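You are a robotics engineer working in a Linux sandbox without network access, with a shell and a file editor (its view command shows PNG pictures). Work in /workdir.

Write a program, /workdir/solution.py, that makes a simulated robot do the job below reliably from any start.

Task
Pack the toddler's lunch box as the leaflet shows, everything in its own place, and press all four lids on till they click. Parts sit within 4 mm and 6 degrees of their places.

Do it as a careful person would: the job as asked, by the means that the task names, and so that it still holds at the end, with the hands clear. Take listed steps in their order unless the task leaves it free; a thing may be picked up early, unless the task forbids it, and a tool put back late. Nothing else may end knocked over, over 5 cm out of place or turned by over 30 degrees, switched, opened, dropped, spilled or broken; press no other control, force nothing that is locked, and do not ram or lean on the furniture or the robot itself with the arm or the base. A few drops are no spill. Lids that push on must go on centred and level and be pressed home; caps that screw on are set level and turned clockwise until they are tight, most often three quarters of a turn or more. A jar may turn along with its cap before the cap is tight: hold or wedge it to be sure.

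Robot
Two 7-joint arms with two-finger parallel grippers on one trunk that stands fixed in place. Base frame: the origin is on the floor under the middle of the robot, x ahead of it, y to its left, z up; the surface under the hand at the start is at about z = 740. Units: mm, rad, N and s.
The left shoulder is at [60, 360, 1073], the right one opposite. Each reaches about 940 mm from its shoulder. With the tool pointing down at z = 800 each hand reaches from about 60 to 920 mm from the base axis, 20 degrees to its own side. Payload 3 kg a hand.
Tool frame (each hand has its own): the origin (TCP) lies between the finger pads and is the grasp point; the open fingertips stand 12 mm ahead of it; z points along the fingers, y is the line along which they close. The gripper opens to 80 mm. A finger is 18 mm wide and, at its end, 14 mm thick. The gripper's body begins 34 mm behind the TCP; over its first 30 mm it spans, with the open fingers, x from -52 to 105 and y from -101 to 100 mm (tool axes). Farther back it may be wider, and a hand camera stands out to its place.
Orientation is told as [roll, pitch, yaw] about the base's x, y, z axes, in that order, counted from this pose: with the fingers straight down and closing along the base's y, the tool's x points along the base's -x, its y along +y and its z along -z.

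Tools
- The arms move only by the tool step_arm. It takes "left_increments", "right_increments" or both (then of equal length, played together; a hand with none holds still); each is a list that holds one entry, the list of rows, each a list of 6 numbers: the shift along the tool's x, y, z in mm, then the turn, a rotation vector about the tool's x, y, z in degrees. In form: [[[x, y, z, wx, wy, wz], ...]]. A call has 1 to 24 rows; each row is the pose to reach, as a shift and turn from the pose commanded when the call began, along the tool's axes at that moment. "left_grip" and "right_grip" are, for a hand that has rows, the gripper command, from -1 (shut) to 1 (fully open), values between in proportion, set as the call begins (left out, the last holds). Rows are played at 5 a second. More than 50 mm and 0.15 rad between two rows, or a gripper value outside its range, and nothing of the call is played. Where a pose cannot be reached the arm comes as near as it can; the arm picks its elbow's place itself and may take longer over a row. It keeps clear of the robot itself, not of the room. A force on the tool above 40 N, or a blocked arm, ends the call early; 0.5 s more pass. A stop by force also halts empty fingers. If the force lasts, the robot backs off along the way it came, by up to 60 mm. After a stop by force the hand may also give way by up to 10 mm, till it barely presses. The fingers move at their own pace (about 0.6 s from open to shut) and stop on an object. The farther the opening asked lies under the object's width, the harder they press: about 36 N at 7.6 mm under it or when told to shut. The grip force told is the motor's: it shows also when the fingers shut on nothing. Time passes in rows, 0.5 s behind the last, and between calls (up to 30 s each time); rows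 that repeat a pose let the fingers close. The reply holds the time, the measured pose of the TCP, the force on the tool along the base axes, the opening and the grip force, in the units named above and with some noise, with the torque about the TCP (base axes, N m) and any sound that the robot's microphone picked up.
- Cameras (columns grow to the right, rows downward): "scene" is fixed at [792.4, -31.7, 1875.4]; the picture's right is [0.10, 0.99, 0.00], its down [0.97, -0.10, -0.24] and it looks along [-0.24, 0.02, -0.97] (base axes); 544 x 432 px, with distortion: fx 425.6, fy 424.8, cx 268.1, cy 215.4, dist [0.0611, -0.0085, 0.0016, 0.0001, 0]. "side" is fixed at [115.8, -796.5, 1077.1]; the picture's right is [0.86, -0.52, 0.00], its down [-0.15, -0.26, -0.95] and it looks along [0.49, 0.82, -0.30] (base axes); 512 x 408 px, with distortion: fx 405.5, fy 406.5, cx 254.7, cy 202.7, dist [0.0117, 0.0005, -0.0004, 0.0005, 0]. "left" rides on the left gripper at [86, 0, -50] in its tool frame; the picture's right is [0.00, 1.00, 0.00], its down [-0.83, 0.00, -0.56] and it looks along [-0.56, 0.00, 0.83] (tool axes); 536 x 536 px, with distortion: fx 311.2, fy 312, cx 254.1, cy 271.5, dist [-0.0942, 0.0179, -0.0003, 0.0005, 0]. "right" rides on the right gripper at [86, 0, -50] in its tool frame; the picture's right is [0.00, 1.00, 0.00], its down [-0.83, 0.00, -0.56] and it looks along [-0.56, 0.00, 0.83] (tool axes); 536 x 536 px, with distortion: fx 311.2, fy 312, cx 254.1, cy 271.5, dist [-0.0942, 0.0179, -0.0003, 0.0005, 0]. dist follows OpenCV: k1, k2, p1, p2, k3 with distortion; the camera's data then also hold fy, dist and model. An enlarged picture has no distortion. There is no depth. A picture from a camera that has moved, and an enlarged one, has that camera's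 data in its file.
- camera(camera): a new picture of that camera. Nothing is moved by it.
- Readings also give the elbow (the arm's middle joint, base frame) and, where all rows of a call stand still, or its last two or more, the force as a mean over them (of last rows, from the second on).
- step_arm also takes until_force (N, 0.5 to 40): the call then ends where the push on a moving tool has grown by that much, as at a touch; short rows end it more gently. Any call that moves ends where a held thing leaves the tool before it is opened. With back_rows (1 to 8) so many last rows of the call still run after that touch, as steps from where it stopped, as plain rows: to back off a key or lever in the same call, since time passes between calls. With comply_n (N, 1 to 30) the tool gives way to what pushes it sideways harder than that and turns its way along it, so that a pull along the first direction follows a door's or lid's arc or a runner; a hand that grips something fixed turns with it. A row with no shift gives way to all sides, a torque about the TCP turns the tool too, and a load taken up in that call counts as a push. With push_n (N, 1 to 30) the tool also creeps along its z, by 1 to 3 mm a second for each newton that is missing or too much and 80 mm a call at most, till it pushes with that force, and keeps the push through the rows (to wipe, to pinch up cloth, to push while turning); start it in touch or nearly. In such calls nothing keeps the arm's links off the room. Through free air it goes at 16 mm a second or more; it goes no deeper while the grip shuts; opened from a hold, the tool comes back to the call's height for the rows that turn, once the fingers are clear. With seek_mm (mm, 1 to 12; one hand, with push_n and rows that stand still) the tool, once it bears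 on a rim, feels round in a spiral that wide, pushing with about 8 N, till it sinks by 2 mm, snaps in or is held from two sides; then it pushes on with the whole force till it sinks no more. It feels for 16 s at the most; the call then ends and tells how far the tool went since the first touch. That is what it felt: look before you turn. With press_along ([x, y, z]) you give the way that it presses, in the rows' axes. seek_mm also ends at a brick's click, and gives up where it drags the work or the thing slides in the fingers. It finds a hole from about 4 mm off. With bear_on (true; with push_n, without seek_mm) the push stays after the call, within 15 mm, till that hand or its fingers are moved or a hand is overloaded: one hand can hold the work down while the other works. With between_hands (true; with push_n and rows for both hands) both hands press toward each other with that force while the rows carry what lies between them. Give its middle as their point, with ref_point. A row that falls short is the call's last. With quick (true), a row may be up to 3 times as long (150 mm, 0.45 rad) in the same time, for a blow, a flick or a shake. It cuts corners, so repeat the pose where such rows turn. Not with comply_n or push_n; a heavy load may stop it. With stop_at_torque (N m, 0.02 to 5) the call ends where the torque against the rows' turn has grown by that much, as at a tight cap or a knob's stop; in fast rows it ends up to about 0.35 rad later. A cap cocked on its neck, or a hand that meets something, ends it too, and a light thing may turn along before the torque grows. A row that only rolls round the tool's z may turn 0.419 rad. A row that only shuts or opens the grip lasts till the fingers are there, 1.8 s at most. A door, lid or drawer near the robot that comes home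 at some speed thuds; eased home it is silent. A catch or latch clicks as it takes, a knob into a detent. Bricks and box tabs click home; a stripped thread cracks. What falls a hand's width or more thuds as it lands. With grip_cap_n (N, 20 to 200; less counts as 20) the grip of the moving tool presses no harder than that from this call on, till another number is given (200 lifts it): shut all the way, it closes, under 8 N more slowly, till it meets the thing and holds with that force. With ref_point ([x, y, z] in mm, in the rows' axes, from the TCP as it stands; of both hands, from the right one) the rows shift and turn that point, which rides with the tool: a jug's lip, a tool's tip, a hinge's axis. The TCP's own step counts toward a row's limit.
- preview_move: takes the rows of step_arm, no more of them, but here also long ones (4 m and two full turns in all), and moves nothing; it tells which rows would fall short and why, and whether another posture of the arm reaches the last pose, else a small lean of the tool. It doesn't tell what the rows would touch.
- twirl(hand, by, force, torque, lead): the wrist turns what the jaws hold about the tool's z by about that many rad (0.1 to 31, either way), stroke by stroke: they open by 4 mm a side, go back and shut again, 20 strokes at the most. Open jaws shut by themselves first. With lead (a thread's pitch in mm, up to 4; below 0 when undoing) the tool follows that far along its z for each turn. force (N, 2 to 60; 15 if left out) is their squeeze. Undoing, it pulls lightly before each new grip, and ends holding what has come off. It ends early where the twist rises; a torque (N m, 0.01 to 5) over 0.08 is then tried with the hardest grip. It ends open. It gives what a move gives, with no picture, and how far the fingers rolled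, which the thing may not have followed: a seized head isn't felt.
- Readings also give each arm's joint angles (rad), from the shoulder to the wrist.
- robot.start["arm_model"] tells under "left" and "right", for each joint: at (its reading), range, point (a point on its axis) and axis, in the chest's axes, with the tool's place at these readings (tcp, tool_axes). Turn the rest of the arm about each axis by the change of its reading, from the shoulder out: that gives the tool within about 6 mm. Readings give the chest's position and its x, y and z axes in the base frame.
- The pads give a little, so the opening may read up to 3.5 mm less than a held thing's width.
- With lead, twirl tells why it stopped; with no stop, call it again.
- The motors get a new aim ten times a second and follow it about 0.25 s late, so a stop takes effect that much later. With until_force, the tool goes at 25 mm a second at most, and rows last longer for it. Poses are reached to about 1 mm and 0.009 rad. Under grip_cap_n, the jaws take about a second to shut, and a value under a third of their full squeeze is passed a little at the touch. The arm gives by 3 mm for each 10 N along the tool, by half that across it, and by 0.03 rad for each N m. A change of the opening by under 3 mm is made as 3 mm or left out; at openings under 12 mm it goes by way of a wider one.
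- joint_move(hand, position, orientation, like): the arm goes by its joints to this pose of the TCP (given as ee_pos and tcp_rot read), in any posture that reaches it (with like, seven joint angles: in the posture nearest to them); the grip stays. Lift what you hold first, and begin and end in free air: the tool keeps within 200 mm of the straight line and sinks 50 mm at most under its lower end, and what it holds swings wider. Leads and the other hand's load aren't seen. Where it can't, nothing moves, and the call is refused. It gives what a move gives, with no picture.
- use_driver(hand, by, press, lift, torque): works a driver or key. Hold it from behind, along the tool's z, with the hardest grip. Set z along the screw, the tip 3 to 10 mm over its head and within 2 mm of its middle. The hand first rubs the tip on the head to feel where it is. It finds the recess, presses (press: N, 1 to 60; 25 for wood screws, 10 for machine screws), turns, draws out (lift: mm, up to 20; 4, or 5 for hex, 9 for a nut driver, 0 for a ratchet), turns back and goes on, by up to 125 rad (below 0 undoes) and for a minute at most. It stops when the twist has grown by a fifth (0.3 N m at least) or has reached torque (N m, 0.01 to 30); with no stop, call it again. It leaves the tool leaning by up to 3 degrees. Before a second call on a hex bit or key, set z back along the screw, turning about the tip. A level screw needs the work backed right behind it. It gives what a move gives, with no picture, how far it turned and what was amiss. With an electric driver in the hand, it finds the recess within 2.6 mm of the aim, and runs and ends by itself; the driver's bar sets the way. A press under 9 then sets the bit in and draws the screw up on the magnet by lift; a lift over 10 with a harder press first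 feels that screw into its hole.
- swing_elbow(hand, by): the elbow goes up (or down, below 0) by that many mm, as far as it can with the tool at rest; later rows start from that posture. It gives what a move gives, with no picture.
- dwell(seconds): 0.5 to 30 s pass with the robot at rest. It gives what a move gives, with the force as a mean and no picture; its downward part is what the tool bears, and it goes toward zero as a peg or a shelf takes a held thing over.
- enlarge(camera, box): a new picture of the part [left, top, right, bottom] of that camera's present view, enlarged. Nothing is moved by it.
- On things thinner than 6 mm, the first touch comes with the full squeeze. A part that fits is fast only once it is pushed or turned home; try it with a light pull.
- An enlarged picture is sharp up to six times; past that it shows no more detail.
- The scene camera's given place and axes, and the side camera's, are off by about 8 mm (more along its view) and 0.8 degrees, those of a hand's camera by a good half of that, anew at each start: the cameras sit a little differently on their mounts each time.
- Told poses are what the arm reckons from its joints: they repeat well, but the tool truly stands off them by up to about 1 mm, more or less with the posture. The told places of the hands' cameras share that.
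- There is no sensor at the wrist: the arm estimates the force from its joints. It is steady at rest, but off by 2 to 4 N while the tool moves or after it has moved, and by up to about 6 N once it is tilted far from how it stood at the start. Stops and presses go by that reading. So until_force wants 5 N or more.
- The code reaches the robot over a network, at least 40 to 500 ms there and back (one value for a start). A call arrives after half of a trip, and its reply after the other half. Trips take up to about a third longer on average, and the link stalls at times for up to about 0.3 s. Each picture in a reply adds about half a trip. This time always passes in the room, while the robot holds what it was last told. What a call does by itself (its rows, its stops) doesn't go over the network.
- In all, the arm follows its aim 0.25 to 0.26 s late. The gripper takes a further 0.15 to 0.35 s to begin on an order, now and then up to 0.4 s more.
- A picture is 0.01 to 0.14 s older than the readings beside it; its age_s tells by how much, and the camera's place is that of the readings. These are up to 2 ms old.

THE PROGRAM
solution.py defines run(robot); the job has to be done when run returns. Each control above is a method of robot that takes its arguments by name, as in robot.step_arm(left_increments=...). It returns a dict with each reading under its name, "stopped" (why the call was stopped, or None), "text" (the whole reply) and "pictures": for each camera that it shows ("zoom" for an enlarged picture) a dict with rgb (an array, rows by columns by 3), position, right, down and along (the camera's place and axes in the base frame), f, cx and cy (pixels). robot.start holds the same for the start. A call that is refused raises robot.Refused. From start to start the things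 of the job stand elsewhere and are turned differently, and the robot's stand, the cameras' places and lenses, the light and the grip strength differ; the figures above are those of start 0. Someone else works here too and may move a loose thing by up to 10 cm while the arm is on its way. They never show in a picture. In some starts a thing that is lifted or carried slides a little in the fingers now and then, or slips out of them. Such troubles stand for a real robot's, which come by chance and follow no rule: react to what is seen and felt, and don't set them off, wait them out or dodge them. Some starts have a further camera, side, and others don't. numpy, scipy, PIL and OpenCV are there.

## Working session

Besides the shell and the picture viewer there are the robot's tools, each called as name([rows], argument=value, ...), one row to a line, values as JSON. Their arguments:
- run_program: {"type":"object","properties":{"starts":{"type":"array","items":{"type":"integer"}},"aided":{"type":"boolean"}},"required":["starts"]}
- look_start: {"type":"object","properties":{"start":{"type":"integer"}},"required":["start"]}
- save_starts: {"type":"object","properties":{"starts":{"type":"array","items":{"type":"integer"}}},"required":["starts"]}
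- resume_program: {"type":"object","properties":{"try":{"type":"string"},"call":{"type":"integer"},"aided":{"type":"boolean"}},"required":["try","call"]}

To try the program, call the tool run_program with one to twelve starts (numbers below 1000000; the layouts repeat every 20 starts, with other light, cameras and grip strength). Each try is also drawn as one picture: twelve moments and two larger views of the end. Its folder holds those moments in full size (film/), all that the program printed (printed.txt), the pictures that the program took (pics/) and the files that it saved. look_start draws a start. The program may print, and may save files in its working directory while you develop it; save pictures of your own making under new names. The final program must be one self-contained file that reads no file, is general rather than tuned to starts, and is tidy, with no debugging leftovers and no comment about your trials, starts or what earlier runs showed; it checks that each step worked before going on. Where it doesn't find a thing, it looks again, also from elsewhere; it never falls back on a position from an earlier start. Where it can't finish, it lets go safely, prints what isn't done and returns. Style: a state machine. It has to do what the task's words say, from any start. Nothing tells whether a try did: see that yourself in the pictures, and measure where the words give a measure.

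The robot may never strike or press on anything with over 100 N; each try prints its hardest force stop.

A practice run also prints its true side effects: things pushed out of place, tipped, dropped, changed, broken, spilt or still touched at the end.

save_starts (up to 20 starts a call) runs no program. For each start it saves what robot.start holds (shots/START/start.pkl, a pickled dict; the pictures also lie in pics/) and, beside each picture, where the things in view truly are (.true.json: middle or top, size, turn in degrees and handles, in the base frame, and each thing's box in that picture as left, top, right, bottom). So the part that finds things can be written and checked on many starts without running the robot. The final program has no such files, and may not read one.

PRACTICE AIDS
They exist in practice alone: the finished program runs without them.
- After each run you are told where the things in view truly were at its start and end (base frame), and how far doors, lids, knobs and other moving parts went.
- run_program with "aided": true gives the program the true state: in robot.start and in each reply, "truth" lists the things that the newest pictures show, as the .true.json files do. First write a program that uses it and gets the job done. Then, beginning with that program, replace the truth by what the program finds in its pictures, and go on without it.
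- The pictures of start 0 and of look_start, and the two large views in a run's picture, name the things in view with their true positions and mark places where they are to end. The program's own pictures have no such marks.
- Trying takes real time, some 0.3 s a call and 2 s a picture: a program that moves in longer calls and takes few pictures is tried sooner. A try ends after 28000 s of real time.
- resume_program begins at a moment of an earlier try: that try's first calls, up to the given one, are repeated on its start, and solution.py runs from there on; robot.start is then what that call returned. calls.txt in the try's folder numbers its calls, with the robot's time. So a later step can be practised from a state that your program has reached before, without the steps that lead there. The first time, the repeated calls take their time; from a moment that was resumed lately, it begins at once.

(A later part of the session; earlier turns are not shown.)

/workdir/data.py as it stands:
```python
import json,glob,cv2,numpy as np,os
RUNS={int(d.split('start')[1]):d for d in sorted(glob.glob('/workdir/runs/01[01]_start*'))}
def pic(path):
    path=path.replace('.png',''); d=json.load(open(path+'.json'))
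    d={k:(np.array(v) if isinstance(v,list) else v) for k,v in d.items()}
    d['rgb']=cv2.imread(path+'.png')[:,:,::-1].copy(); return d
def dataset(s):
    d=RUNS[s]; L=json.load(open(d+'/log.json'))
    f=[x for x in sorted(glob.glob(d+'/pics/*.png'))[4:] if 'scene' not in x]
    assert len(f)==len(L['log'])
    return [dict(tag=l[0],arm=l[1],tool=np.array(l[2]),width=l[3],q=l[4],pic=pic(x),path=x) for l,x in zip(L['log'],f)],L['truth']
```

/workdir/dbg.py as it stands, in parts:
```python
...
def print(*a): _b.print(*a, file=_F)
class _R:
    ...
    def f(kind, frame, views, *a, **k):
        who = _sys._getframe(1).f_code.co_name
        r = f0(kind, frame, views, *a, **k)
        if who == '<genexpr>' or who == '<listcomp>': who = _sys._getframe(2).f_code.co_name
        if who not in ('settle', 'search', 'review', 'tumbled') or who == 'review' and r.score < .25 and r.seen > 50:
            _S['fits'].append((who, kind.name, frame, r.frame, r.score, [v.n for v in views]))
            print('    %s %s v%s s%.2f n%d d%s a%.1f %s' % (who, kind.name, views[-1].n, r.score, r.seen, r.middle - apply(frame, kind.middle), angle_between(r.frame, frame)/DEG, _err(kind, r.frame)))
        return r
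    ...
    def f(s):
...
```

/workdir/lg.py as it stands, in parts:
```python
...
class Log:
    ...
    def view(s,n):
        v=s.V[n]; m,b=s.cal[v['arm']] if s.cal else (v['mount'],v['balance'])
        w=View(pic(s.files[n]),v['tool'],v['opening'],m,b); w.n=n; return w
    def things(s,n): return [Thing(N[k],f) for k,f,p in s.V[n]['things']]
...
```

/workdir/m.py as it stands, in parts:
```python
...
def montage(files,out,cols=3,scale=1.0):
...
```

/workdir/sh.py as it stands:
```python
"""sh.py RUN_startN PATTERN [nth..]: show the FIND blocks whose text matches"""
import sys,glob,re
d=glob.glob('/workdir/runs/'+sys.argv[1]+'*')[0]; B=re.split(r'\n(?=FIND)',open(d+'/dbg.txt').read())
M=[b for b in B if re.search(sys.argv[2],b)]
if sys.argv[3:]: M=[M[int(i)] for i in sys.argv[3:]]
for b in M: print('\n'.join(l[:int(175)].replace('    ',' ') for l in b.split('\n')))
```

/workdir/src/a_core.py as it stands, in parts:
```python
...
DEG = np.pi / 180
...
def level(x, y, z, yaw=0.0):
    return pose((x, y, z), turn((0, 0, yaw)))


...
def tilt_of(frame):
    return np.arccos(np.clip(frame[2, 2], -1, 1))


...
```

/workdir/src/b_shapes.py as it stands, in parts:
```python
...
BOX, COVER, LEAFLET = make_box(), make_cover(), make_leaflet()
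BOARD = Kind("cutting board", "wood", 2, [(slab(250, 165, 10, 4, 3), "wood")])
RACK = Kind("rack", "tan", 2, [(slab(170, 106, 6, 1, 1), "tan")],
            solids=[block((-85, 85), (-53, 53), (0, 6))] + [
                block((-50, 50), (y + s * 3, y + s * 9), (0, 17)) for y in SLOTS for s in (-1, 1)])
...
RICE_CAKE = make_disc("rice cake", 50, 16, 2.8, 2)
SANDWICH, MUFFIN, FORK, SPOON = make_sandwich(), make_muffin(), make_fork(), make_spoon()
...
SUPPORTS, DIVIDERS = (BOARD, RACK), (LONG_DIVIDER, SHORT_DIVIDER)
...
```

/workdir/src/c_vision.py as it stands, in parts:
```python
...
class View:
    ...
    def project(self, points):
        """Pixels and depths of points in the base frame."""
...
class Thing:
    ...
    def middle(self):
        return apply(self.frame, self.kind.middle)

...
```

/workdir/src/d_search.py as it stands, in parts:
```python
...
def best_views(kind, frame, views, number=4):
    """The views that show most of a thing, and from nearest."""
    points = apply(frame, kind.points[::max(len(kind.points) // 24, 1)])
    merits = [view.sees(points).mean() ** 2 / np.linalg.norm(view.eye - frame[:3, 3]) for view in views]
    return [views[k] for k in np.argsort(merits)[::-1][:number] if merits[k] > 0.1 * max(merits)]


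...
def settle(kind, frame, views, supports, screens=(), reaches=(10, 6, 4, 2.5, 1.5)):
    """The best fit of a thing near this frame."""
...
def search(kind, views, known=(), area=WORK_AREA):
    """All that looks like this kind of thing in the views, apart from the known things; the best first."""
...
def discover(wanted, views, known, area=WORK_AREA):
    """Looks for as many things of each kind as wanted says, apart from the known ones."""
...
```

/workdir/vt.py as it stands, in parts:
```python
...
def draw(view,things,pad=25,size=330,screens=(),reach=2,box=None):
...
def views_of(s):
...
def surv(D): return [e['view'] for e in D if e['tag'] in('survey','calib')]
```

```bash
cd /workdir; mkdir -p bak; cp -r src bak/src_$(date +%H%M); python - <<'EOF'
from vt import *
np.set_printoptions(precision=1,suppress=True,linewidth=200)
D,T,res=views_of(22); V=surv(D)
F=discover({k:k.count for k in (BOX,LEAFLET,COVER,BOARD,RACK)},V,[])
print([ (t['centre'],t['tilt']) for t in T if 'sandw' in t['name']])
for t in search(SANDWICH,V,F)[:6]: print(t.middle,'%.2f %.2f'%(t.score,t.trust),tilt_of(t.frame)/DEG)
t=[t for t in T if 'sandw' in t['name'] and t['tilt']>5][0]
fr=level(*t['centre'][:2],745,t['yaw']*DEG); f=settle(SANDWICH,fr,V,[x for x in F if x.kind in SUPPORTS]); print(f.middle,f.score,f.trust)
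montage([draw(v,[f],box=(*v.project(f.middle[None])[0][0],70)) for v in best_views(SANDWICH,fr,V)],'a.png',4)
for t in search(RICE_CAKE,V,F)[:3]: print(t.middle,'%.2f %.2f'%(t.score,t.trust),tilt_of(t.frame)/DEG)
EOF
```

```text
[([632.0, 90.0, 759.0], 15), ([657.0, 365.0, 757.0], 13)]
[655.6 365.7 759. ] 0.82 0.72 15.190898152000653
[630.5  90.3 759.7] 0.33 0.29 15.14616853954872
[867.  169.9 751. ] 0.28 0.24 0.0005036671177625936
[441.4 221.9 751. ] 0.33 0.23 8.344736623219792e-05
[316.1  78.7 751. ] 0.37 0.23 0.00020023858949645747
[ 497.  -287.7  750.9] 0.25 0.22 0.00014054628728068654
[630.5  90.3 759.6] 0.3248958410814019 0.28769402721711923
[872.1 170.6 748.2] 0.83 0.76 0.0012686432877006698
[435.2 235.4 748. ] 0.83 0.64 0.002514827630272932
[ 500.7 -467.9  748. ] 0.46 0.40 0.00479934052890702
```

View /workdir/a.png

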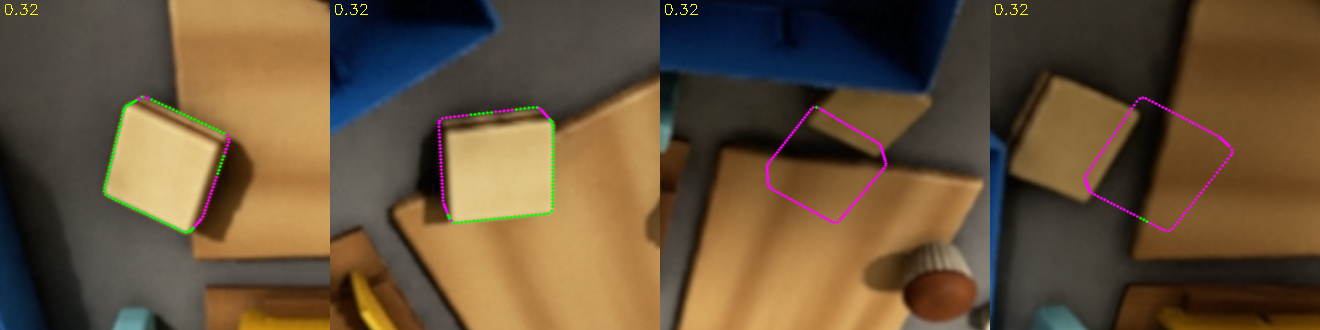

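run_program(starts=[49,50,51,52,53,54,55,56,57,58,59,42], aided=true)

```text
start 49: the program ran to its end; ended at 881 s after 417 calls; force stops 0; side effects: none; picture: runs/020_start49/film.png
truly, at the start (base frame, mm): lunch box middle [594.0, -94.0, 768.0], turned -87.0 degrees; long divider middle [765.0, 179.0, 764.0], turned -66.0 degrees; short divider middle [700.0, 150.0, 764.0], turned -66.0 degrees; short divider middle [732.0, 165.0, 764.0], turned -66.0 degrees; purple snack pot middle [601.0, -426.0, 759.0], turned -51.0 degrees; green snack pot middle [505.0, -567.0, 759.0], turned -164.0 degrees; orange snack pot middle [611.0, -272.0, 759.0], turned 31.0 degrees; sandwich square middle [441.0, 289.0, 758.0], turned -142.0 degrees; rice cake middle [432.0, 193.0, 754.0], turned 151.0 degrees; sandwich square middle [670.0, 349.0, 751.0], turned 34.0 degrees; rice cake middle [570.0, 179.0, 758.0], turned -96.0 degrees; mini muffin middle [469.0, 74.0, 770.0], turned 76.0 degrees; ice pack middle [757.0, -166.0, 763.0], turned 145.0 degrees; chunky spoon middle [440.0, -28.0, 748.0], turned -93.0 degrees; chunky fork middle [465.0, -178.0, 748.0], turned -91.0 degrees; snack pot lid middle [481.0, -296.0, 745.0], turned -76.0 degrees
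truly, at the end (base frame, mm): lunch box middle [597.0, -95.0, 768.0], turned -87.0 degrees; long divider middle [579.0, -82.0, 762.0], turned -87.0 degrees; short divider middle [581.0, -116.0, 762.0], turned -177.0 degrees; short divider middle [577.0, -47.0, 762.0], turned 3.0 degrees; purple snack pot middle [610.0, -9.0, 763.0], turned -18.0 degrees; green snack pot middle [612.0, -78.0, 763.0], turned -101.0 degrees; orange snack pot middle [618.0, -147.0, 763.0], turned 34.0 degrees; sandwich square middle [541.0, -14.0, 777.0], turned -176.0 degrees; rice cake middle [549.0, -152.0, 768.0], turned 127.0 degrees; sandwich square middle [541.0, -9.0, 755.0], turned 3.0 degrees; rice cake middle [549.0, -152.0, 752.0], turned 177.0 degrees; mini muffin middle [545.0, -83.0, 764.0], turned 19.0 degrees; ice pack middle [585.0, -199.0, 767.0], turned 3.0 degrees; chunky spoon middle [660.0, -33.0, 752.0], turned -86.0 degrees; chunky fork middle [667.0, -149.0, 752.0], turned -87.0 degrees; snack pot lid middle [618.0, -147.0, 782.0], turned -76.0 degrees

start 50: the program ran to its end; ended at 382 s after 175 calls; force stops 0; side effects: none; picture: runs/020_start50/film.png
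truly, at the start (base frame, mm): lunch box middle [695.0, -100.0, 768.0], turned -90.0 degrees; long divider middle [845.0, 200.0, 764.0], turned -84.0 degrees; short divider middle [773.0, 193.0, 764.0], turned -84.0 degrees; short divider middle [809.0, 196.0, 764.0], turned -84.0 degrees; purple snack pot middle [559.0, -361.0, 759.0], turned -166.0 degrees; green snack pot middle [653.0, -383.0, 759.0], turned 29.0 degrees; orange snack pot middle [572.0, -456.0, 759.0], turned 105.0 degrees; sandwich square middle [873.0, 17.0, 751.0], turned 150.0 degrees; rice cake middle [622.0, 298.0, 758.0], turned 162.0 degrees; sandwich square middle [665.0, 416.0, 751.0], turned 3.0 degrees; rice cake middle [625.0, 125.0, 758.0], turned 107.0 degrees; mini muffin middle [865.0, 365.0, 760.0], turned -106.0 degrees; ice pack middle [871.0, -142.0, 763.0], turned -83.0 degrees; chunky spoon middle [541.0, -37.0, 748.0], turned 83.0 degrees; chunky fork middle [546.0, -176.0, 748.0], turned -96.0 degrees; snack pot lid middle [540.0, -274.0, 745.0], turned -88.0 degrees
truly, at the end (base frame, mm): lunch box middle [695.0, -100.0, 768.0], turned -90.0 degrees; long divider middle [845.0, 200.0, 764.0], turned -84.0 degrees; short divider middle [773.0, 193.0, 764.0], turned -84.0 degrees; short divider middle [809.0, 196.0, 764.0], turned -84.0 degrees; purple snack pot middle [559.0, -361.0, 759.0], turned -166.0 degrees; green snack pot middle [653.0, -383.0, 759.0], turned 29.0 degrees; orange snack pot middle [572.0, -456.0, 759.0], turned 105.0 degrees; sandwich square middle [873.0, 17.0, 751.0], turned 150.0 degrees; rice cake middle [622.0, 298.0, 758.0], turned 162.0 degrees; sandwich square middle [665.0, 416.0, 751.0], turned 3.0 degrees; rice cake middle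 [625.0, 125.0, 758.0], turned 107.0 degrees; mini muffin middle [865.0, 365.0, 760.0], turned -106.0 degrees; ice pack middle [871.0, -142.0, 763.0], turned -83.0 degrees; chunky spoon middle [541.0, -37.0, 748.0], turned 83.0 degrees; chunky fork middle [546.0, -176.0, 748.0], turned -96.0 degrees; snack pot lid middle [540.0, -274.0, 745.0], turned -88.0 degrees

start 51: the program ran to its end; ended at 863 s after 423 calls; force stops 0; side effects: none; picture: runs/020_start51/film.png
truly, at the start (base frame, mm): lunch box middle [649.0, -92.0, 768.0], turned -90.0 degrees; long divider middle [827.0, 202.0, 764.0], turned -91.0 degrees; short divider middle [755.0, 203.0, 764.0], turned -91.0 degrees; short divider middle [791.0, 202.0, 764.0], turned -91.0 degrees; purple snack pot middle [546.0, -547.0, 759.0], turned 98.0 degrees; green snack pot middle [703.0, -273.0, 759.0], turned -24.0 degrees; orange snack pot middle [583.0, -262.0, 759.0], turned 112.0 degrees; sandwich square middle [484.0, 309.0, 757.0], turned -53.0 degrees; rice cake middle [492.0, 189.0, 756.0], turned -142.0 degrees; sandwich square middle [617.0, 384.0, 751.0], turned -129.0 degrees; rice cake middle [507.0, 108.0, 758.0], turned -90.0 degrees; mini muffin middle [648.0, 209.0, 770.0], turned -148.0 degrees; ice pack middle [821.0, -122.0, 763.0], turned -111.0 degrees; chunky spoon middle [481.0, -62.0, 748.0], turned 65.0 degrees; chunky fork middle [499.0, -217.0, 748.0], turned -95.0 degrees; snack pot lid middle [673.0, -444.0, 745.0], turned 169.0 degrees
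truly, at the end (base frame, mm): lunch box middle [657.0, -92.0, 768.0], turned -91.0 degrees; long divider middle [639.0, -77.0, 762.0], turned -91.0 degrees; short divider middle [639.0, -111.0, 762.0], turned -1.0 degrees; short divider middle [640.0, -43.0, 762.0], turned -1.0 degrees; purple snack pot middle [673.0, -8.0, 763.0], turned 142.0 degrees; green snack pot middle [673.0, -76.0, 763.0], turned -10.0 degrees; orange snack pot middle [672.0, -146.0, 763.0], turned 111.0 degrees; sandwich square middle [607.0, -7.0, 777.0], turned -91.0 degrees; rice cake middle [603.0, -147.0, 768.0], turned -174.0 degrees; sandwich square middle [606.0, -4.0, 755.0], turned 179.0 degrees; rice cake middle [604.0, -146.0, 752.0], turned -152.0 degrees; mini muffin middle [605.0, -76.0, 764.0], turned -104.0 degrees; ice pack middle [637.0, -194.0, 767.0], turned 179.0 degrees; chunky spoon middle [724.0, -34.0, 752.0], turned -91.0 degrees; chunky fork middle [722.0, -152.0, 752.0], turned -91.0 degrees; snack pot lid middle [673.0, -8.0, 782.0], turned -146.0 degrees

start 52: the program ran to its end; ended at 1011 s after 564 calls; force stops 0; side effects: none; picture: runs/020_start52/film.png
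truly, at the start (base frame, mm): lunch box middle [619.0, 64.0, 768.0], turned -88.0 degrees; long divider middle [747.0, 359.0, 764.0], turned -81.0 degrees; short divider middle [676.0, 348.0, 764.0], turned -81.0 degrees; short divider middle [711.0, 354.0, 764.0], turned -81.0 degrees; purple snack pot middle [668.0, -231.0, 759.0], turned 160.0 degrees; green snack pot middle [441.0, -222.0, 759.0], turned 115.0 degrees; orange snack pot middle [780.0, -98.0, 759.0], turned -44.0 degrees; sandwich square middle [428.0, 156.0, 751.0], turned 104.0 degrees; rice cake middle [415.0, 394.0, 748.0], turned -171.0 degrees; sandwich square middle [581.0, 488.0, 758.0], turned -39.0 degrees; rice cake middle [468.0, 309.0, 758.0], turned -48.0 degrees; mini muffin middle [792.0, 125.0, 760.0], turned -173.0 degrees; ice pack middle [735.0, 50.0, 763.0], turned -90.0 degrees; chunky spoon middle [453.0, 79.0, 748.0], turned -11.0 degrees; chunky fork middle [491.0, -11.0, 748.0], turned -91.0 degrees; snack pot lid middle [463.0, -111.0, 745.0], turned -90.0 degrees
truly, at the end (base frame, mm): lunch box middle [625.0, 65.0, 768.0], turned -89.0 degrees; long divider middle [606.0, 79.0, 762.0], turned -89.0 degrees; short divider middle [607.0, 44.0, 762.0], turned 1.0 degrees; short divider middle [606.0, 113.0, 762.0], turned 1.0 degrees; purple snack pot middle [638.0, 147.0, 763.0], turned -168.0 degrees; green snack pot middle [640.0, 80.0, 763.0], turned 132.0 degrees; orange snack pot middle [641.0, 10.0, 763.0], turned -27.0 degrees; sandwich square middle [571.0, 148.0, 755.0], turned 91.0 degrees; rice cake middle [573.0, 9.0, 768.0], turned -155.0 degrees; sandwich square middle [571.0, 147.0, 777.0], turned -179.0 degrees; rice cake middle [573.0, 9.0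, 752.0], turned -169.0 degrees; mini muffin middle [573.0, 79.0, 764.0], turned -173.0 degrees; ice pack middle [735.0, 50.0, 763.0], turned -90.0 degrees; chunky spoon middle [690.0, 125.0, 752.0], turned -89.0 degrees; chunky fork middle [691.0, 6.0, 752.0], turned -90.0 degrees; snack pot lid middle [641.0, 11.0, 782.0], turned -90.0 degrees

start 53: the program ran to its end; ended at 368 s after 174 calls; force stops 0; side effects: none; picture: runs/020_start53/film.png
truly, at the start (base frame, mm): lunch box middle [652.0, -42.0, 768.0], turned 96.0 degrees; long divider middle [796.0, 240.0, 764.0], turned -90.0 degrees; short divider middle [724.0, 240.0, 764.0], turned -90.0 degrees; short divider middle [760.0, 240.0, 764.0], turned -90.0 degrees; purple snack pot middle [649.0, -536.0, 759.0], turned -51.0 degrees; green snack pot middle [634.0, -435.0, 759.0], turned -86.0 degrees; orange snack pot middle [593.0, -220.0, 759.0], turned -71.0 degrees; sandwich square middle [464.0, 144.0, 751.0], turned 123.0 degrees; rice cake middle [474.0, 271.0, 748.0], turned -57.0 degrees; sandwich square middle [575.0, 365.0, 759.0], turned 22.0 degrees; rice cake middle [667.0, 467.0, 748.0], turned -82.0 degrees; mini muffin middle [866.0, 206.0, 760.0], turned 31.0 degrees; ice pack middle [851.0, 9.0, 763.0], turned 88.0 degrees; chunky spoon middle [495.0, -1.0, 748.0], turned -94.0 degrees; chunky fork middle [486.0, -129.0, 748.0], turned -146.0 degrees; snack pot lid middle [589.0, -320.0, 745.0], turned 0.0 degrees
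truly, at the end (base frame, mm): lunch box middle [652.0, -42.0, 768.0], turned 96.0 degrees; long divider middle [796.0, 240.0, 764.0], turned -90.0 degrees; short divider middle [724.0, 240.0, 764.0], turned -90.0 degrees; short divider middle [760.0, 240.0, 764.0], turned -90.0 degrees; purple snack pot middle [649.0, -536.0, 759.0], turned -51.0 degrees; green snack pot middle [634.0, -435.0, 759.0], turned -86.0 degrees; orange snack pot middle [593.0, -220.0, 759.0], turned -71.0 degrees; sandwich square middle [464.0, 144.0, 751.0], turned 123.0 degrees; rice cake middle [474.0, 271.0, 748.0], turned -57.0 degrees; sandwich square middle [575.0, 365.0, 759.0], turned 22.0 degrees; rice cake middle [667.0, 467.0, 748.0], turned -82.0 degrees; mini muffin middle [866.0, 206.0, 760.0], turned 31.0 degrees; ice pack middle [851.0, 9.0, 763.0], turned 88.0 degrees; chunky spoon middle [495.0, -1.0, 748.0], turned -94.0 degrees; chunky fork middle [486.0, -129.0, 748.0], turned -146.0 degrees; snack pot lid middle [589.0, -320.0, 745.0], turned 0.0 degrees

start 54: the program ran to its end; ended at 362 s after 172 calls; force stops 0; side effects: none; picture: runs/020_start54/film.png
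truly, at the start (base frame, mm): lunch box middle [695.0, 0.0, 768.0], turned -90.0 degrees; long divider middle [880.0, 234.0, 764.0], turned -95.0 degrees; short divider middle [808.0, 240.0, 764.0], turned -95.0 degrees; short divider middle [844.0, 237.0, 764.0], turned -95.0 degrees; purple snack pot middle [582.0, -520.0, 759.0], turned -142.0 degrees; green snack pot middle [680.0, -402.0, 759.0], turned 15.0 degrees; orange snack pot middle [880.0, -108.0, 759.0], turned -176.0 degrees; sandwich square middle [830.0, 442.0, 751.0], turned 31.0 degrees; rice cake middle [633.0, 194.0, 758.0], turned 57.0 degrees; sandwich square middle [585.0, 381.0, 761.0], turned -93.0 degrees; rice cake middle [535.0, 201.0, 753.0], turned 176.0 degrees; mini muffin middle [510.0, 295.0, 760.0], turned 73.0 degrees; ice pack middle [859.0, 40.0, 763.0], turned 27.0 degrees; chunky spoon middle [551.0, 87.0, 748.0], turned 90.0 degrees; chunky fork middle [567.0, -63.0, 748.0], turned -110.0 degrees; snack pot lid middle [590.0, -178.0, 745.0], turned -71.0 degrees
truly, at the end (base frame, mm): lunch box middle [695.0, 0.0, 768.0], turned -90.0 degrees; long divider middle [880.0, 234.0, 764.0], turned -95.0 degrees; short divider middle [808.0, 240.0, 764.0], turned -95.0 degrees; short divider middle [844.0, 237.0, 764.0], turned -95.0 degrees; purple snack pot middle [582.0, -520.0, 759.0], turned -142.0 degrees; green snack pot middle [680.0, -402.0, 759.0], turned 15.0 degrees; orange snack pot middle [880.0, -108.0, 759.0], turned -176.0 degrees; sandwich square middle [830.0, 442.0, 751.0], turned 31.0 degrees; rice cake middle [633.0, 194.0, 758.0], turned 57.0 degrees; sandwich square middle [585.0, 381.0, 761.0], turned -93.0 degrees; rice cake middle [535.0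, 201.0, 753.0], turned 176.0 degrees; mini muffin middle [510.0, 295.0, 760.0], turned 73.0 degrees; ice pack middle [859.0, 40.0, 763.0], turned 27.0 degrees; chunky spoon middle [551.0, 87.0, 748.0], turned 90.0 degrees; chunky fork middle [567.0, -63.0, 748.0], turned -110.0 degrees; snack pot lid middle [590.0, -178.0, 745.0], turned -71.0 degrees

start 55: the program ran to its end; ended at 912 s after 455 calls; force stops 0; side effects: none; picture: runs/020_start55/film.png
truly, at the start (base frame, mm): lunch box middle [604.0, -123.0, 768.0], turned -88.0 degrees; long divider middle [801.0, 189.0, 764.0], turned -87.0 degrees; short divider middle [729.0, 185.0, 764.0], turned -87.0 degrees; short divider middle [765.0, 187.0, 764.0], turned -87.0 degrees; purple snack pot middle [531.0, -322.0, 759.0], turned 168.0 degrees; green snack pot middle [546.0, -445.0, 759.0], turned -158.0 degrees; orange snack pot middle [761.0, -137.0, 759.0], turned 88.0 degrees; sandwich square middle [476.0, 130.0, 761.0], turned -161.0 degrees; rice cake middle [578.0, 52.0, 748.0], turned 176.0 degrees; sandwich square middle [583.0, 372.0, 757.0], turned 179.0 degrees; rice cake middle [534.0, 246.0, 758.0], turned 132.0 degrees; mini muffin middle [425.0, 211.0, 760.0], turned 167.0 degrees; ice pack middle [753.0, 11.0, 763.0], turned 78.0 degrees; chunky spoon middle [444.0, -16.0, 748.0], turned 125.0 degrees; chunky fork middle [440.0, -172.0, 748.0], turned 65.0 degrees; snack pot lid middle [448.0, -303.0, 745.0], turned -91.0 degrees
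truly, at the end (base frame, mm): lunch box middle [605.0, -123.0, 768.0], turned -88.0 degrees; long divider middle [587.0, -109.0, 762.0], turned -88.0 degrees; short divider middle [589.0, -144.0, 762.0], turned -178.0 degrees; short divider middle [586.0, -75.0, 762.0], turned 2.0 degrees; purple snack pot middle [618.0, -39.0, 763.0], turned -160.0 degrees; green snack pot middle [621.0, -108.0, 763.0], turned -126.0 degrees; orange snack pot middle [625.0, -176.0, 763.0], turned 91.0 degrees; sandwich square middle [551.0, -38.0, 755.0], turned -178.0 degrees; rice cake middle [555.0, -179.0, 752.0], turned 98.0 degrees; sandwich square middle [551.0, -41.0, 777.0], turned -178.0 degrees; rice cake middle [555.0, -180.0, 768.0], turned 26.0 degrees; mini muffin middle [553.0, -111.0, 764.0], turned 64.0 degrees; ice pack middle [592.0, -226.0, 767.0], turned 2.0 degrees; chunky spoon middle [673.0, -61.0, 752.0], turned -88.0 degrees; chunky fork middle [676.0, -179.0, 752.0], turned -88.0 degrees; snack pot lid middle [622.0, -108.0, 782.0], turned -76.0 degrees

start 56: the program ran to its end; ended at 733 s after 357 calls; force stops 0; side effects: none; picture: runs/020_start56/film.png
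truly, at the start (base frame, mm): lunch box middle [645.0, 6.0, 768.0], turned -88.0 degrees; long divider middle [786.0, 261.0, 764.0], turned -96.0 degrees; short divider middle [715.0, 269.0, 764.0], turned -96.0 degrees; short divider middle [750.0, 265.0, 764.0], turned -96.0 degrees; purple snack pot middle [596.0, -305.0, 759.0], turned -102.0 degrees; green snack pot middle [580.0, -506.0, 759.0], turned 153.0 degrees; orange snack pot middle [589.0, -166.0, 759.0], turned 63.0 degrees; sandwich square middle [637.0, 284.0, 761.0], turned 116.0 degrees; rice cake middle [540.0, 310.0, 758.0], turned -12.0 degrees; sandwich square middle [581.0, 397.0, 761.0], turned -88.0 degrees; rice cake middle [437.0, 282.0, 748.0], turned -52.0 degrees; mini muffin middle [529.0, 202.0, 770.0], turned 17.0 degrees; ice pack middle [785.0, -6.0, 763.0], turned -92.0 degrees; chunky spoon middle [487.0, 116.0, 748.0], turned -168.0 degrees; chunky fork middle [488.0, 20.0, 748.0], turned 122.0 degrees; snack pot lid middle [483.0, -106.0, 745.0], turned -97.0 degrees
truly, at the end (base frame, mm): lunch box middle [645.0, 6.0, 768.0], turned -88.0 degrees; long divider middle [786.0, 261.0, 764.0], turned -96.0 degrees; short divider middle [715.0, 269.0, 764.0], turned -96.0 degrees; short divider middle [750.0, 265.0, 764.0], turned -96.0 degrees; purple snack pot middle [596.0, -305.0, 759.0], turned -102.0 degrees; green snack pot middle [580.0, -506.0, 759.0], turned 153.0 degrees; orange snack pot middle [589.0, -166.0, 759.0], turned 63.0 degrees; sandwich square middle [637.0, 284.0, 761.0], turned 116.0 degrees; rice cake middle [540.0, 310.0, 758.0], turned -12.0 degrees; sandwich square middle [581.0, 397.0, 761.0], turned -88.0 degrees; rice cake middle [437.0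, 282.0, 748.0], turned -52.0 degrees; mini muffin middle [529.0, 202.0, 770.0], turned 17.0 degrees; ice pack middle [785.0, -6.0, 763.0], turned -92.0 degrees; chunky spoon middle [487.0, 116.0, 748.0], turned -168.0 degrees; chunky fork middle [488.0, 20.0, 748.0], turned 122.0 degrees; snack pot lid middle [483.0, -106.0, 745.0], turned -97.0 degrees

start 57: the program ran to its end; ended at 768 s after 359 calls; force stops 0; side effects: none; picture: runs/020_start57/film.png
truly, at the start (base frame, mm): lunch box middle [595.0, -50.0, 768.0], turned -90.0 degrees; long divider middle [754.0, 266.0, 764.0], turned -82.0 degrees; short divider middle [683.0, 256.0, 764.0], turned -82.0 degrees; short divider middle [718.0, 261.0, 764.0], turned -82.0 degrees; purple snack pot middle [535.0, -345.0, 759.0], turned -110.0 degrees; green snack pot middle [526.0, -443.0, 759.0], turned 45.0 degrees; orange snack pot middle [549.0, -248.0, 759.0], turned -76.0 degrees; sandwich square middle [743.0, 425.0, 751.0], turned 68.0 degrees; rice cake middle [475.0, 239.0, 758.0], turned -70.0 degrees; sandwich square middle [476.0, 406.0, 758.0], turned -15.0 degrees; rice cake middle [459.0, 141.0, 754.0], turned 1.0 degrees; mini muffin middle [583.0, 156.0, 770.0], turned 105.0 degrees; ice pack middle [761.0, 80.0, 763.0], turned -149.0 degrees; chunky spoon middle [436.0, 29.0, 748.0], turned -100.0 degrees; chunky fork middle [437.0, -72.0, 748.0], turned 172.0 degrees; snack pot lid middle [450.0, -184.0, 745.0], turned -68.0 degrees
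truly, at the end (base frame, mm): lunch box middle [595.0, -50.0, 768.0], turned -90.0 degrees; long divider middle [754.0, 266.0, 764.0], turned -82.0 degrees; short divider middle [683.0, 256.0, 764.0], turned -82.0 degrees; short divider middle [718.0, 261.0, 764.0], turned -82.0 degrees; purple snack pot middle [535.0, -345.0, 759.0], turned -110.0 degrees; green snack pot middle [526.0, -443.0, 759.0], turned 45.0 degrees; orange snack pot middle [549.0, -248.0, 759.0], turned -76.0 degrees; sandwich square middle [743.0, 425.0, 751.0], turned 68.0 degrees; rice cake middle [475.0, 239.0, 758.0], turned -70.0 degrees; sandwich square middle [476.0, 406.0, 758.0], turned -15.0 degrees; rice cake middle [459.0, 141.0, 754.0], turned 1.0 degrees; mini muffin middle [583.0, 156.0, 770.0], turned 105.0 degrees; ice pack middle [761.0, 80.0, 763.0], turned -149.0 degrees; chunky spoon middle [436.0, 29.0, 748.0], turned -100.0 degrees; chunky fork middle [437.0, -72.0, 748.0], turned 172.0 degrees; snack pot lid middle [450.0, -184.0, 745.0], turned -68.0 degrees

start 58: the program ran to its end; ended at 748 s after 354 calls; force stops 0; side effects: none; picture: runs/020_start58/film.png
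truly, at the start (base frame, mm): lunch box middle [685.0, -11.0, 768.0], turned -87.0 degrees; long divider middle [850.0, 298.0, 764.0], turned -91.0 degrees; short divider middle [778.0, 299.0, 764.0], turned -91.0 degrees; short divider middle [814.0, 298.0, 764.0], turned -91.0 degrees; purple snack pot middle [724.0, -193.0, 759.0], turned 63.0 degrees; green snack pot middle [613.0, -459.0, 759.0], turned 19.0 degrees; orange snack pot middle [839.0, -191.0, 759.0], turned 159.0 degrees; sandwich square middle [568.0, 495.0, 751.0], turned 117.0 degrees; rice cake middle [675.0, 229.0, 758.0], turned 162.0 degrees; sandwich square middle [799.0, 501.0, 751.0], turned 124.0 degrees; rice cake middle [708.0, 349.0, 758.0], turned 134.0 degrees; mini muffin middle [938.0, 281.0, 760.0], turned 136.0 degrees; ice pack middle [847.0, 121.0, 763.0], turned -111.0 degrees; chunky spoon middle [556.0, 79.0, 748.0], turned -80.0 degrees; chunky fork middle [532.0, -67.0, 748.0], turned -65.0 degrees; snack pot lid middle [696.0, -283.0, 745.0], turned -84.0 degrees
truly, at the end (base frame, mm): lunch box middle [685.0, -11.0, 768.0], turned -87.0 degrees; long divider middle [850.0, 298.0, 764.0], turned -91.0 degrees; short divider middle [778.0, 299.0, 764.0], turned -91.0 degrees; short divider middle [814.0, 298.0, 764.0], turned -91.0 degrees; purple snack pot middle [724.0, -193.0, 759.0], turned 63.0 degrees; green snack pot middle [613.0, -459.0, 759.0], turned 19.0 degrees; orange snack pot middle [839.0, -191.0, 759.0], turned 159.0 degrees; sandwich square middle [568.0, 495.0, 751.0], turned 117.0 degrees; rice cake middle [675.0, 229.0, 758.0], turned 162.0 degrees; sandwich square middle [799.0, 501.0, 751.0], turned 124.0 degrees; rice cake middle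 [708.0, 349.0, 758.0], turned 134.0 degrees; mini muffin middle [938.0, 281.0, 760.0], turned 136.0 degrees; ice pack middle [847.0, 121.0, 763.0], turned -111.0 degrees; chunky spoon middle [556.0, 79.0, 748.0], turned -80.0 degrees; chunky fork middle [532.0, -67.0, 748.0], turned -65.0 degrees; snack pot lid middle [696.0, -283.0, 745.0], turned -84.0 degrees

start 59: the program ran to its end; ended at 827 s after 451 calls; force stops 0; side effects: none; picture: runs/020_start59/film.png
truly, at the start (base frame, mm): lunch box middle [595.0, -150.0, 768.0], turned -90.0 degrees; long divider middle [746.0, 140.0, 764.0], turned -90.0 degrees; short divider middle [674.0, 140.0, 764.0], turned -90.0 degrees; short divider middle [710.0, 140.0, 764.0], turned -90.0 degrees; purple snack pot middle [579.0, -541.0, 759.0], turned 129.0 degrees; green snack pot middle [466.0, -569.0, 759.0], turned -62.0 degrees; orange snack pot middle [526.0, -330.0, 759.0], turned -22.0 degrees; sandwich square middle [521.0, 23.0, 761.0], turned -177.0 degrees; rice cake middle [510.0, 319.0, 748.0], turned 31.0 degrees; sandwich square middle [630.0, 294.0, 756.0], turned 28.0 degrees; rice cake middle [395.0, 101.0, 748.0], turned 62.0 degrees; mini muffin middle [854.0, 239.0, 760.0], turned -93.0 degrees; ice pack middle [735.0, -111.0, 763.0], turned -105.0 degrees; chunky spoon middle [441.0, -66.0, 748.0], turned 63.0 degrees; chunky fork middle [434.0, -210.0, 748.0], turned 2.0 degrees; snack pot lid middle [432.0, -322.0, 745.0], turned 28.0 degrees
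truly, at the end (base frame, mm): lunch box middle [599.0, -150.0, 768.0], turned -90.0 degrees; long divider middle [581.0, -136.0, 762.0], turned -90.0 degrees; short divider middle [581.0, -170.0, 762.0], turned 180.0 degrees; short divider middle [581.0, -101.0, 762.0], turned 0.0 degrees; purple snack pot middle [615.0, -65.0, 763.0], turned 174.0 degrees; green snack pot middle [614.0, -134.0, 763.0], turned -18.0 degrees; orange snack pot middle [615.0, -202.0, 763.0], turned -7.0 degrees; sandwich square middle [547.0, -63.0, 755.0], turned 180.0 degrees; rice cake middle [546.0, -205.0, 768.0], turned 61.0 degrees; sandwich square middle [548.0, -66.0, 777.0], turned 0.0 degrees; rice cake middle [547.0, -205.0, 752.0], turned -14.0 degrees; mini muffin middle [545.0, -136.0, 764.0], turned 147.0 degrees; ice pack middle [581.0, -253.0, 767.0], turned 180.0 degrees; chunky spoon middle [667.0, -91.0, 752.0], turned -90.0 degrees; chunky fork middle [664.0, -209.0, 752.0], turned -90.0 degrees; snack pot lid middle [615.0, -65.0, 782.0], turned 58.0 degrees

start 42: the program ran to its end; ended at 363 s after 174 calls; force stops 0; side effects: none; picture: runs/020_start42/film.png
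truly, at the start (base frame, mm): lunch box middle [709.0, -116.0, 768.0], turned -83.0 degrees; long divider middle [796.0, 190.0, 764.0], turned -90.0 degrees; short divider middle [724.0, 190.0, 764.0], turned -90.0 degrees; short divider middle [760.0, 190.0, 764.0], turned -90.0 degrees; purple snack pot middle [581.0, -411.0, 759.0], turned 105.0 degrees; green snack pot middle [559.0, -571.0, 759.0], turned -133.0 degrees; orange snack pot middle [592.0, -299.0, 759.0], turned -82.0 degrees; sandwich square middle [632.0, 90.0, 759.0], turned 160.0 degrees; rice cake middle [437.0, 232.0, 748.0], turned -138.0 degrees; sandwich square middle [657.0, 365.0, 757.0], turned -98.0 degrees; rice cake middle [873.0, 170.0, 748.0], turned -147.0 degrees; mini muffin middle [530.0, 170.0, 770.0], turned -127.0 degrees; ice pack middle [782.0, 63.0, 763.0], turned 179.0 degrees; chunky spoon middle [527.0, -114.0, 748.0], turned 139.0 degrees; chunky fork middle [507.0, -206.0, 748.0], turned 16.0 degrees; snack pot lid middle [496.0, -288.0, 745.0], turned 75.0 degrees
truly, at the end (base frame, mm): lunch box middle [709.0, -116.0, 768.0], turned -83.0 degrees; long divider middle [796.0, 190.0, 764.0], turned -90.0 degrees; short divider middle [724.0, 190.0, 764.0], turned -90.0 degrees; short divider middle [760.0, 190.0, 764.0], turned -90.0 degrees; purple snack pot middle [581.0, -411.0, 759.0], turned 105.0 degrees; green snack pot middle [559.0, -571.0, 759.0], turned -133.0 degrees; orange snack pot middle [592.0, -299.0, 759.0], turned -82.0 degrees; sandwich square middle [632.0, 90.0, 759.0], turned 160.0 degrees; rice cake middle [437.0, 232.0, 748.0], turned -138.0 degrees; sandwich square middle [657.0, 365.0, 757.0], turned -98.0 degrees; rice cake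 middle [873.0, 170.0, 748.0], turned -147.0 degrees; mini muffin middle [530.0, 170.0, 770.0], turned -127.0 degrees; ice pack middle [782.0, 63.0, 763.0], turned 179.0 degrees; chunky spoon middle [527.0, -114.0, 748.0], turned 139.0 degrees; chunky fork middle [507.0, -206.0, 748.0], turned 16.0 degrees; snack pot lid middle [496.0, -288.0, 745.0], turned 75.0 degrees
```

```bash
cd /workdir; python rep.py 020 | cut -c1-200
```

```text
== 020_start42 ['END #174 t363 cpu17']
  long divider: the box is not to be seen
  Not done: long divider, short divider, short divider, orange pot, green pot, purple pot, pot lid, pot lid, pot lid, muffin, rice c
== 020_start49 ['END #417 t881 cpu37']
  sandwich: off[-1.4 -3.8 -0.1] TRUE-err[1.2 0.7 0. ] y0.0 t0/0
  NUDGE check
  sandwich: off[ 0.2  1.4 -0.2] TRUE-err[ 0.2 -4.3  0. ] y1.0 t0/0
  fork: off[-3.7  0.6 -0. ] TRUE-err[ 2.5  0.8 -0.2] y0.0 t0/0
  NUDGE check
== 020_start50 ['END #175 t382 cpu17']
  long divider: the box is not to be seen
  Not done: long divider, short divider, short divider, orange pot, green pot, purple pot, pot lid, pot lid, pot lid, muffin, rice c
== 020_start51 ['END #423 t863 cpu37']
  orange pot: off[4.1 0.7 0.1] TRUE-err[-4.5 -0.8  0. ] y0.0 t0/0
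  pot lid: off[ 4.6  0.3 -0.3] TRUE-
  NUDGE check
  pot lid: off[ 3.2  0.6 -0.6] TRUE-
  NUDGE check
  sandwich: off[-0.7 -3.1 -0.1] TRUE-err[ 1.  -0.6  0. ] y-1.0 t0/0
  NUDGE check
  sandwich: off[-0.3  0.3 -0.2] TRUE-err[ 1.  -3.6  0. ] y-0.0 t0/0
  box lid: off[ 4.2  2.4 -0. ]
== 020_start52 ['END #564 t1011 cpu54']
  NUDGE check
  ice pack: there is none that a hand can take
  Not done: ice pack, box lid
== 020_start53 ['END #174 t368 cpu17']
  long divider: the box is not to be seen
  Not done: long divider, short divider, short divider, orange pot, green pot, purple pot, pot lid, pot lid, pot lid, muffin, rice c
== 020_start54 ['END #172 t362 cpu17']
  long divider: the box is not to be seen
  Not done: long divider, short divider, short divider, orange pot, green pot, purple pot, pot lid, pot lid, pot lid, muffin, rice c
== 020_start55 ['END #455 t911 cpu39']
  long divider: the box is not to be seen
  sandwich: off[-1.3 -3.7 -0. ] TRUE-err[ 0.6 -0.3  0. ] y0.0 t0/0
  NUDGE check
  sandwich: off[-0.  -0.7 -0.2] TRUE-err[-0.4 -3.3  0. ] y0.0 t0/0
  spoon: it is not under the hand
  spoon: off[1.8 1.8 0. ] TRUE-err[-3.6 -1.  -0.2] y0.0 t0/0
== 020_start56 ['END #357 t733 cpu31']
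  long divider: the box is not to be seen
  Not done: long divider, short divider, short divider, orange pot, green pot, purple pot, pot lid, pot lid, pot lid, muffin, rice c
== 020_start57 ['END #359 t768 cpu31']
  long divider: the box is not to be seen
  Not done: long divider, short divider, short divider, orange pot, green pot, purple pot, pot lid, pot lid, pot lid, muffin, rice c
== 020_start58 ['END #354 t748 cpu31']
  long divider: the box is not to be seen
  Not done: long divider, short divider, short divider, orange pot, green pot, purple pot, pot lid, pot lid, pot lid, muffin, rice c
== 020_start59 ['END #451 t827 cpu37']
  muffin: off[-2.9 -0.2 -0.2] TRUE-err[2.5 0.5 0.7] y0.0 t0/0
  NUDGE check
  sandwich: off[-0.6 -3.6 -0.1] TRUE-err[0.5 0.5 0. ] y0.0 t0/0
  NUDGE check
  sandwich: off[-0.9  0.5 -0.2] TRUE-err[ 0.5 -3.5  0. ] y1.0 t0/0
  rice cake: via [560. 100. 750.]
  ice pack: off[ 2.2 -2.9 -0. ] TRUE-err[-2.   3.  -0.2] y0.0 t0/0
  NUDGE check
```

```bash
cd /workdir; python sh.py 020_start51 'FIND orange pot' | tail -9;  python sh.py 020_start55 'FIND spoon' 1 | tail -8; python sh.py 020_start59 'FIND ice' | tail -13; grep -h "follow_box" runs/020_start51/dbg.txt | awk '{print $4,$5,$6,$7,$8,$9}' | tr '\n' ';' | cut -c1-1500; python - <<'EOF'
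from lg import *
ims=[]
for run in ('020_start49','020_start51','020_start55','020_start59'):
    L=Log(run)
    for f in [f for f in L.fits if f[0]=='measure' and f[1]=='sandwich'][:2]:
        v=L.view(f[5][0]); t=Thing(SANDWICH,f[3],f[4]); scr=[x for x in L.things(v.n) if np.linalg.norm(x.middle-t.middle)>8 and x.kind is not LEAFLET and x.kind is not BOARD]
        ims.append(draw(v,[t],screens=scr,size=320,box=(*v.project(t.middle[None])[0][0],60)))
montage(ims[::2]+ims[1::2],'a.png',4,1)
EOF
```

```text
 close_in orange pot v104 s0.99 n113 d[0.  0.3 0.2] a0.0 err[0.  0.4 0.2] y0.0 t0/0
 grasp #107 w48.4/25.1
 load_in_hand orange pot v110 s0.85 n99 d[-0.4 -0.4 -0.5] a0.0 err[ 0.1 -0.3  0.2] y0.0 t0/0
 load_in_hand orange pot v110 s0.83 n100 d[-0.3 -0.3  2.3] a0.4 err[ 0.2 -0.1 -0. ] y0.0 t0/0
 follow_box lunch box v110 s1.00 n159 d[ 0.6 -1.2  0.1] a0.1 err[-0.6 -0.1 -0.1] y0.3 t0/0
 lower #114 d[-0.3 -0.3 -0. ] w48.4/25.2
 follow_box lunch box v118 s1.00 n181 d[-0.1 -0.   0.1] a0.0 err[-0.7 -0.1 -0.1] y0.3 t0/0
 measure orange pot v118 s0.85 n112 d[4.1 0.7 0.1] a0.4 err[-0.7 -0.1  0.1] y0.0 t0/0
 CHECK off[4.1 0.7 0.1] TRUE-err[-4.5 -0.8  0. ] y0.0 t0/0
 grasp #404 w17.4/23.6
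 load_in_hand spoon v408 s0.84 n62 d[-0.2  0.2  0.3] a0.1 err[-0.  -0.1  0.4] y-0.1 t0/3
 load_in_hand spoon v408 s0.86 n61 d[-0.2 -0.2  4. ] a0.8 err[-0.  -0.4  1.1] y-0.1 t1/3
 follow_box lunch box v408 s1.00 n51 d[-0.2 -0.5 -0.1] a0.0 err[-0.4  0.3 -0.2] y-0.2 t0/0
 lower #412 d[ 0.2  0.5 -0.6] w17.4/23.9
 follow_box lunch box v416 s1.00 n112 d[ 0.3  0.1 -0.2] a0.0 err[-0.2  0.4 -0.3] y-0.1 t0/0
 measure spoon v416 s0.51 n74 d[1.7 1.9 0. ] a1.6 err[-1.9  1.2 -0.2] y1.6 t0/0
 CHECK off[1.8 1.8 0. ] TRUE-err[-3.6 -1.  -0.2] y0.0 t0/0
 close_in ice pack v410 s0.94 n89 d[0.  0.1 0.1] a0.0 err[-1.2 -0.2 -0.2] y-0.2 t0/0
 grasp #413 w19.5/29.0
 load_in_hand ice pack v416 s0.83 n72 d[-0.5  0.6  0.2] a0.2 err[-1.5  0.5 -0.2] y-0.1 t0/0
 load_in_hand ice pack v416 s0.81 n73 d[-0.5  0.5  3.2] a0.5 err[-1.5  0.4 -0.2] y-0.2 t0/0
 follow_box lunch box v416 s0.85 n88 d[ 2.6 -1.3 -0.5] a0.5 err[ 1.1 -2.  -0.6] y0.2 t0/0
 lower #420 d[-0.4 -0.   0.3] w19.5/29.3
 follow_box lunch box v424 s0.99 n154 d[-2.   1.2 -0.1] a0.6 err[-0.9 -0.8 -0.3] y-0.1 t0/0
 measure ice pack v424 s0.94 n40 d[ 2.2 -2.9 -0. ] a0.8 err[-0.8 -0.7 -0.2] y-0.1 t0/0
 CHECK off[ 2.2 -2.9 -0. ] TRUE-err[-2.   3.  -0.2] y0.0 t0/0
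  NUDGE check
 follow_box lunch box v430 s0.99 n229 d[-0.3 -0.1  0. ] a0.8 err[-1.1 -0.9 -0.1] y-0.1 t0/0
 measure ice pack v430 s0.98 n41 d[-1.7  2.2 -0.1] a1.2 err[-1.8 -0.6 -0.3] y-0.0 t0/0
 CHECK off[ 0.5 -0.7 -0.1] TRUE-err[-1.   1.  -0.2] y0.0 t0/0
v43 s0.99 n97 d[-0.3 0.6 -0.;v55 s1.00 n151 d[ 0.1 -0.6;v65 s0.90 n146 d[ 0.1 -0.3;v77 s1.00 n203 d[ 0.8 -0.6;v87 s0.95 n115 d[ 0.1 0.1;v99 s1.00 n182 d[ 0.4 0.1;v110 s1.00 n159 d[ 0.6 -1.2;v118 s1.00 n181 d[-0.1 -0. 0.1];v128 s1.00 n60 d[ 0. 0.3;v136 s1.00 n134 d[ 0.1 -0.5;v146 s1.00 n46 d[-0.2 0.2 0.;v154 s1.00 n100 d[ 0.2 -0.1;v164 s0.97 n106 d[-0.2 0.1 0.2];v177 s1.00 n180 d[ 0.7 -0.2;v183 s1.00 n181 d[0.1 0.3 0.1];v189 s1.00 n180 d[-0. -0. 0.1];v199 s1.00 n64 d[-0.2 0.2 0.1];v212 s1.00 n133 d[ 0.5 -0.3;v222 s0.83 n25 d[0. 0.4 0.1];v235 s1.00 n100 d[ 0.1 -0.2;v247 s0.99 n154 d[-0.3 1.6 -0.1];v249 s1.00 n137 d[ 0.1 0.2;v257 s1.00 n229 d[-0.1 -0.2 -0.2];v271 s0.94 n165 d[ 0.4 -1.1;v279 s1.00 n229 d[ 0.2 -0.5;v291 s0.99 n99 d[-0.2 1.6 0.2];v299 s0.91 n221 d[-0.4 0. 0.1];v305 s0.87 n222 d[-0.1 -0.1 -0.;v317 s0.96 n96 d[-0.1 0.3 -0.2];v325 s1.00 n181 d[ 0.1 -0.5;v336 s0.99 n97 d[0.6 0.5 0.1];v344 s0.92 n222 d[-0.7 -0.2 0.1];v355 s0.96 n115 d[ 0.7 -1.7;v363 s0.99 n203 d[-0.3 -0.2 0.2];v375 s1.00 n76 d[-0. 2.1 -0.;v383 s0.99 n201 d[ 1.3 0.3;v394 s0.89 n87 d[-0.1 -1.1 0.1];v402 s1.00 n154 d[ 0. -0.4;
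```

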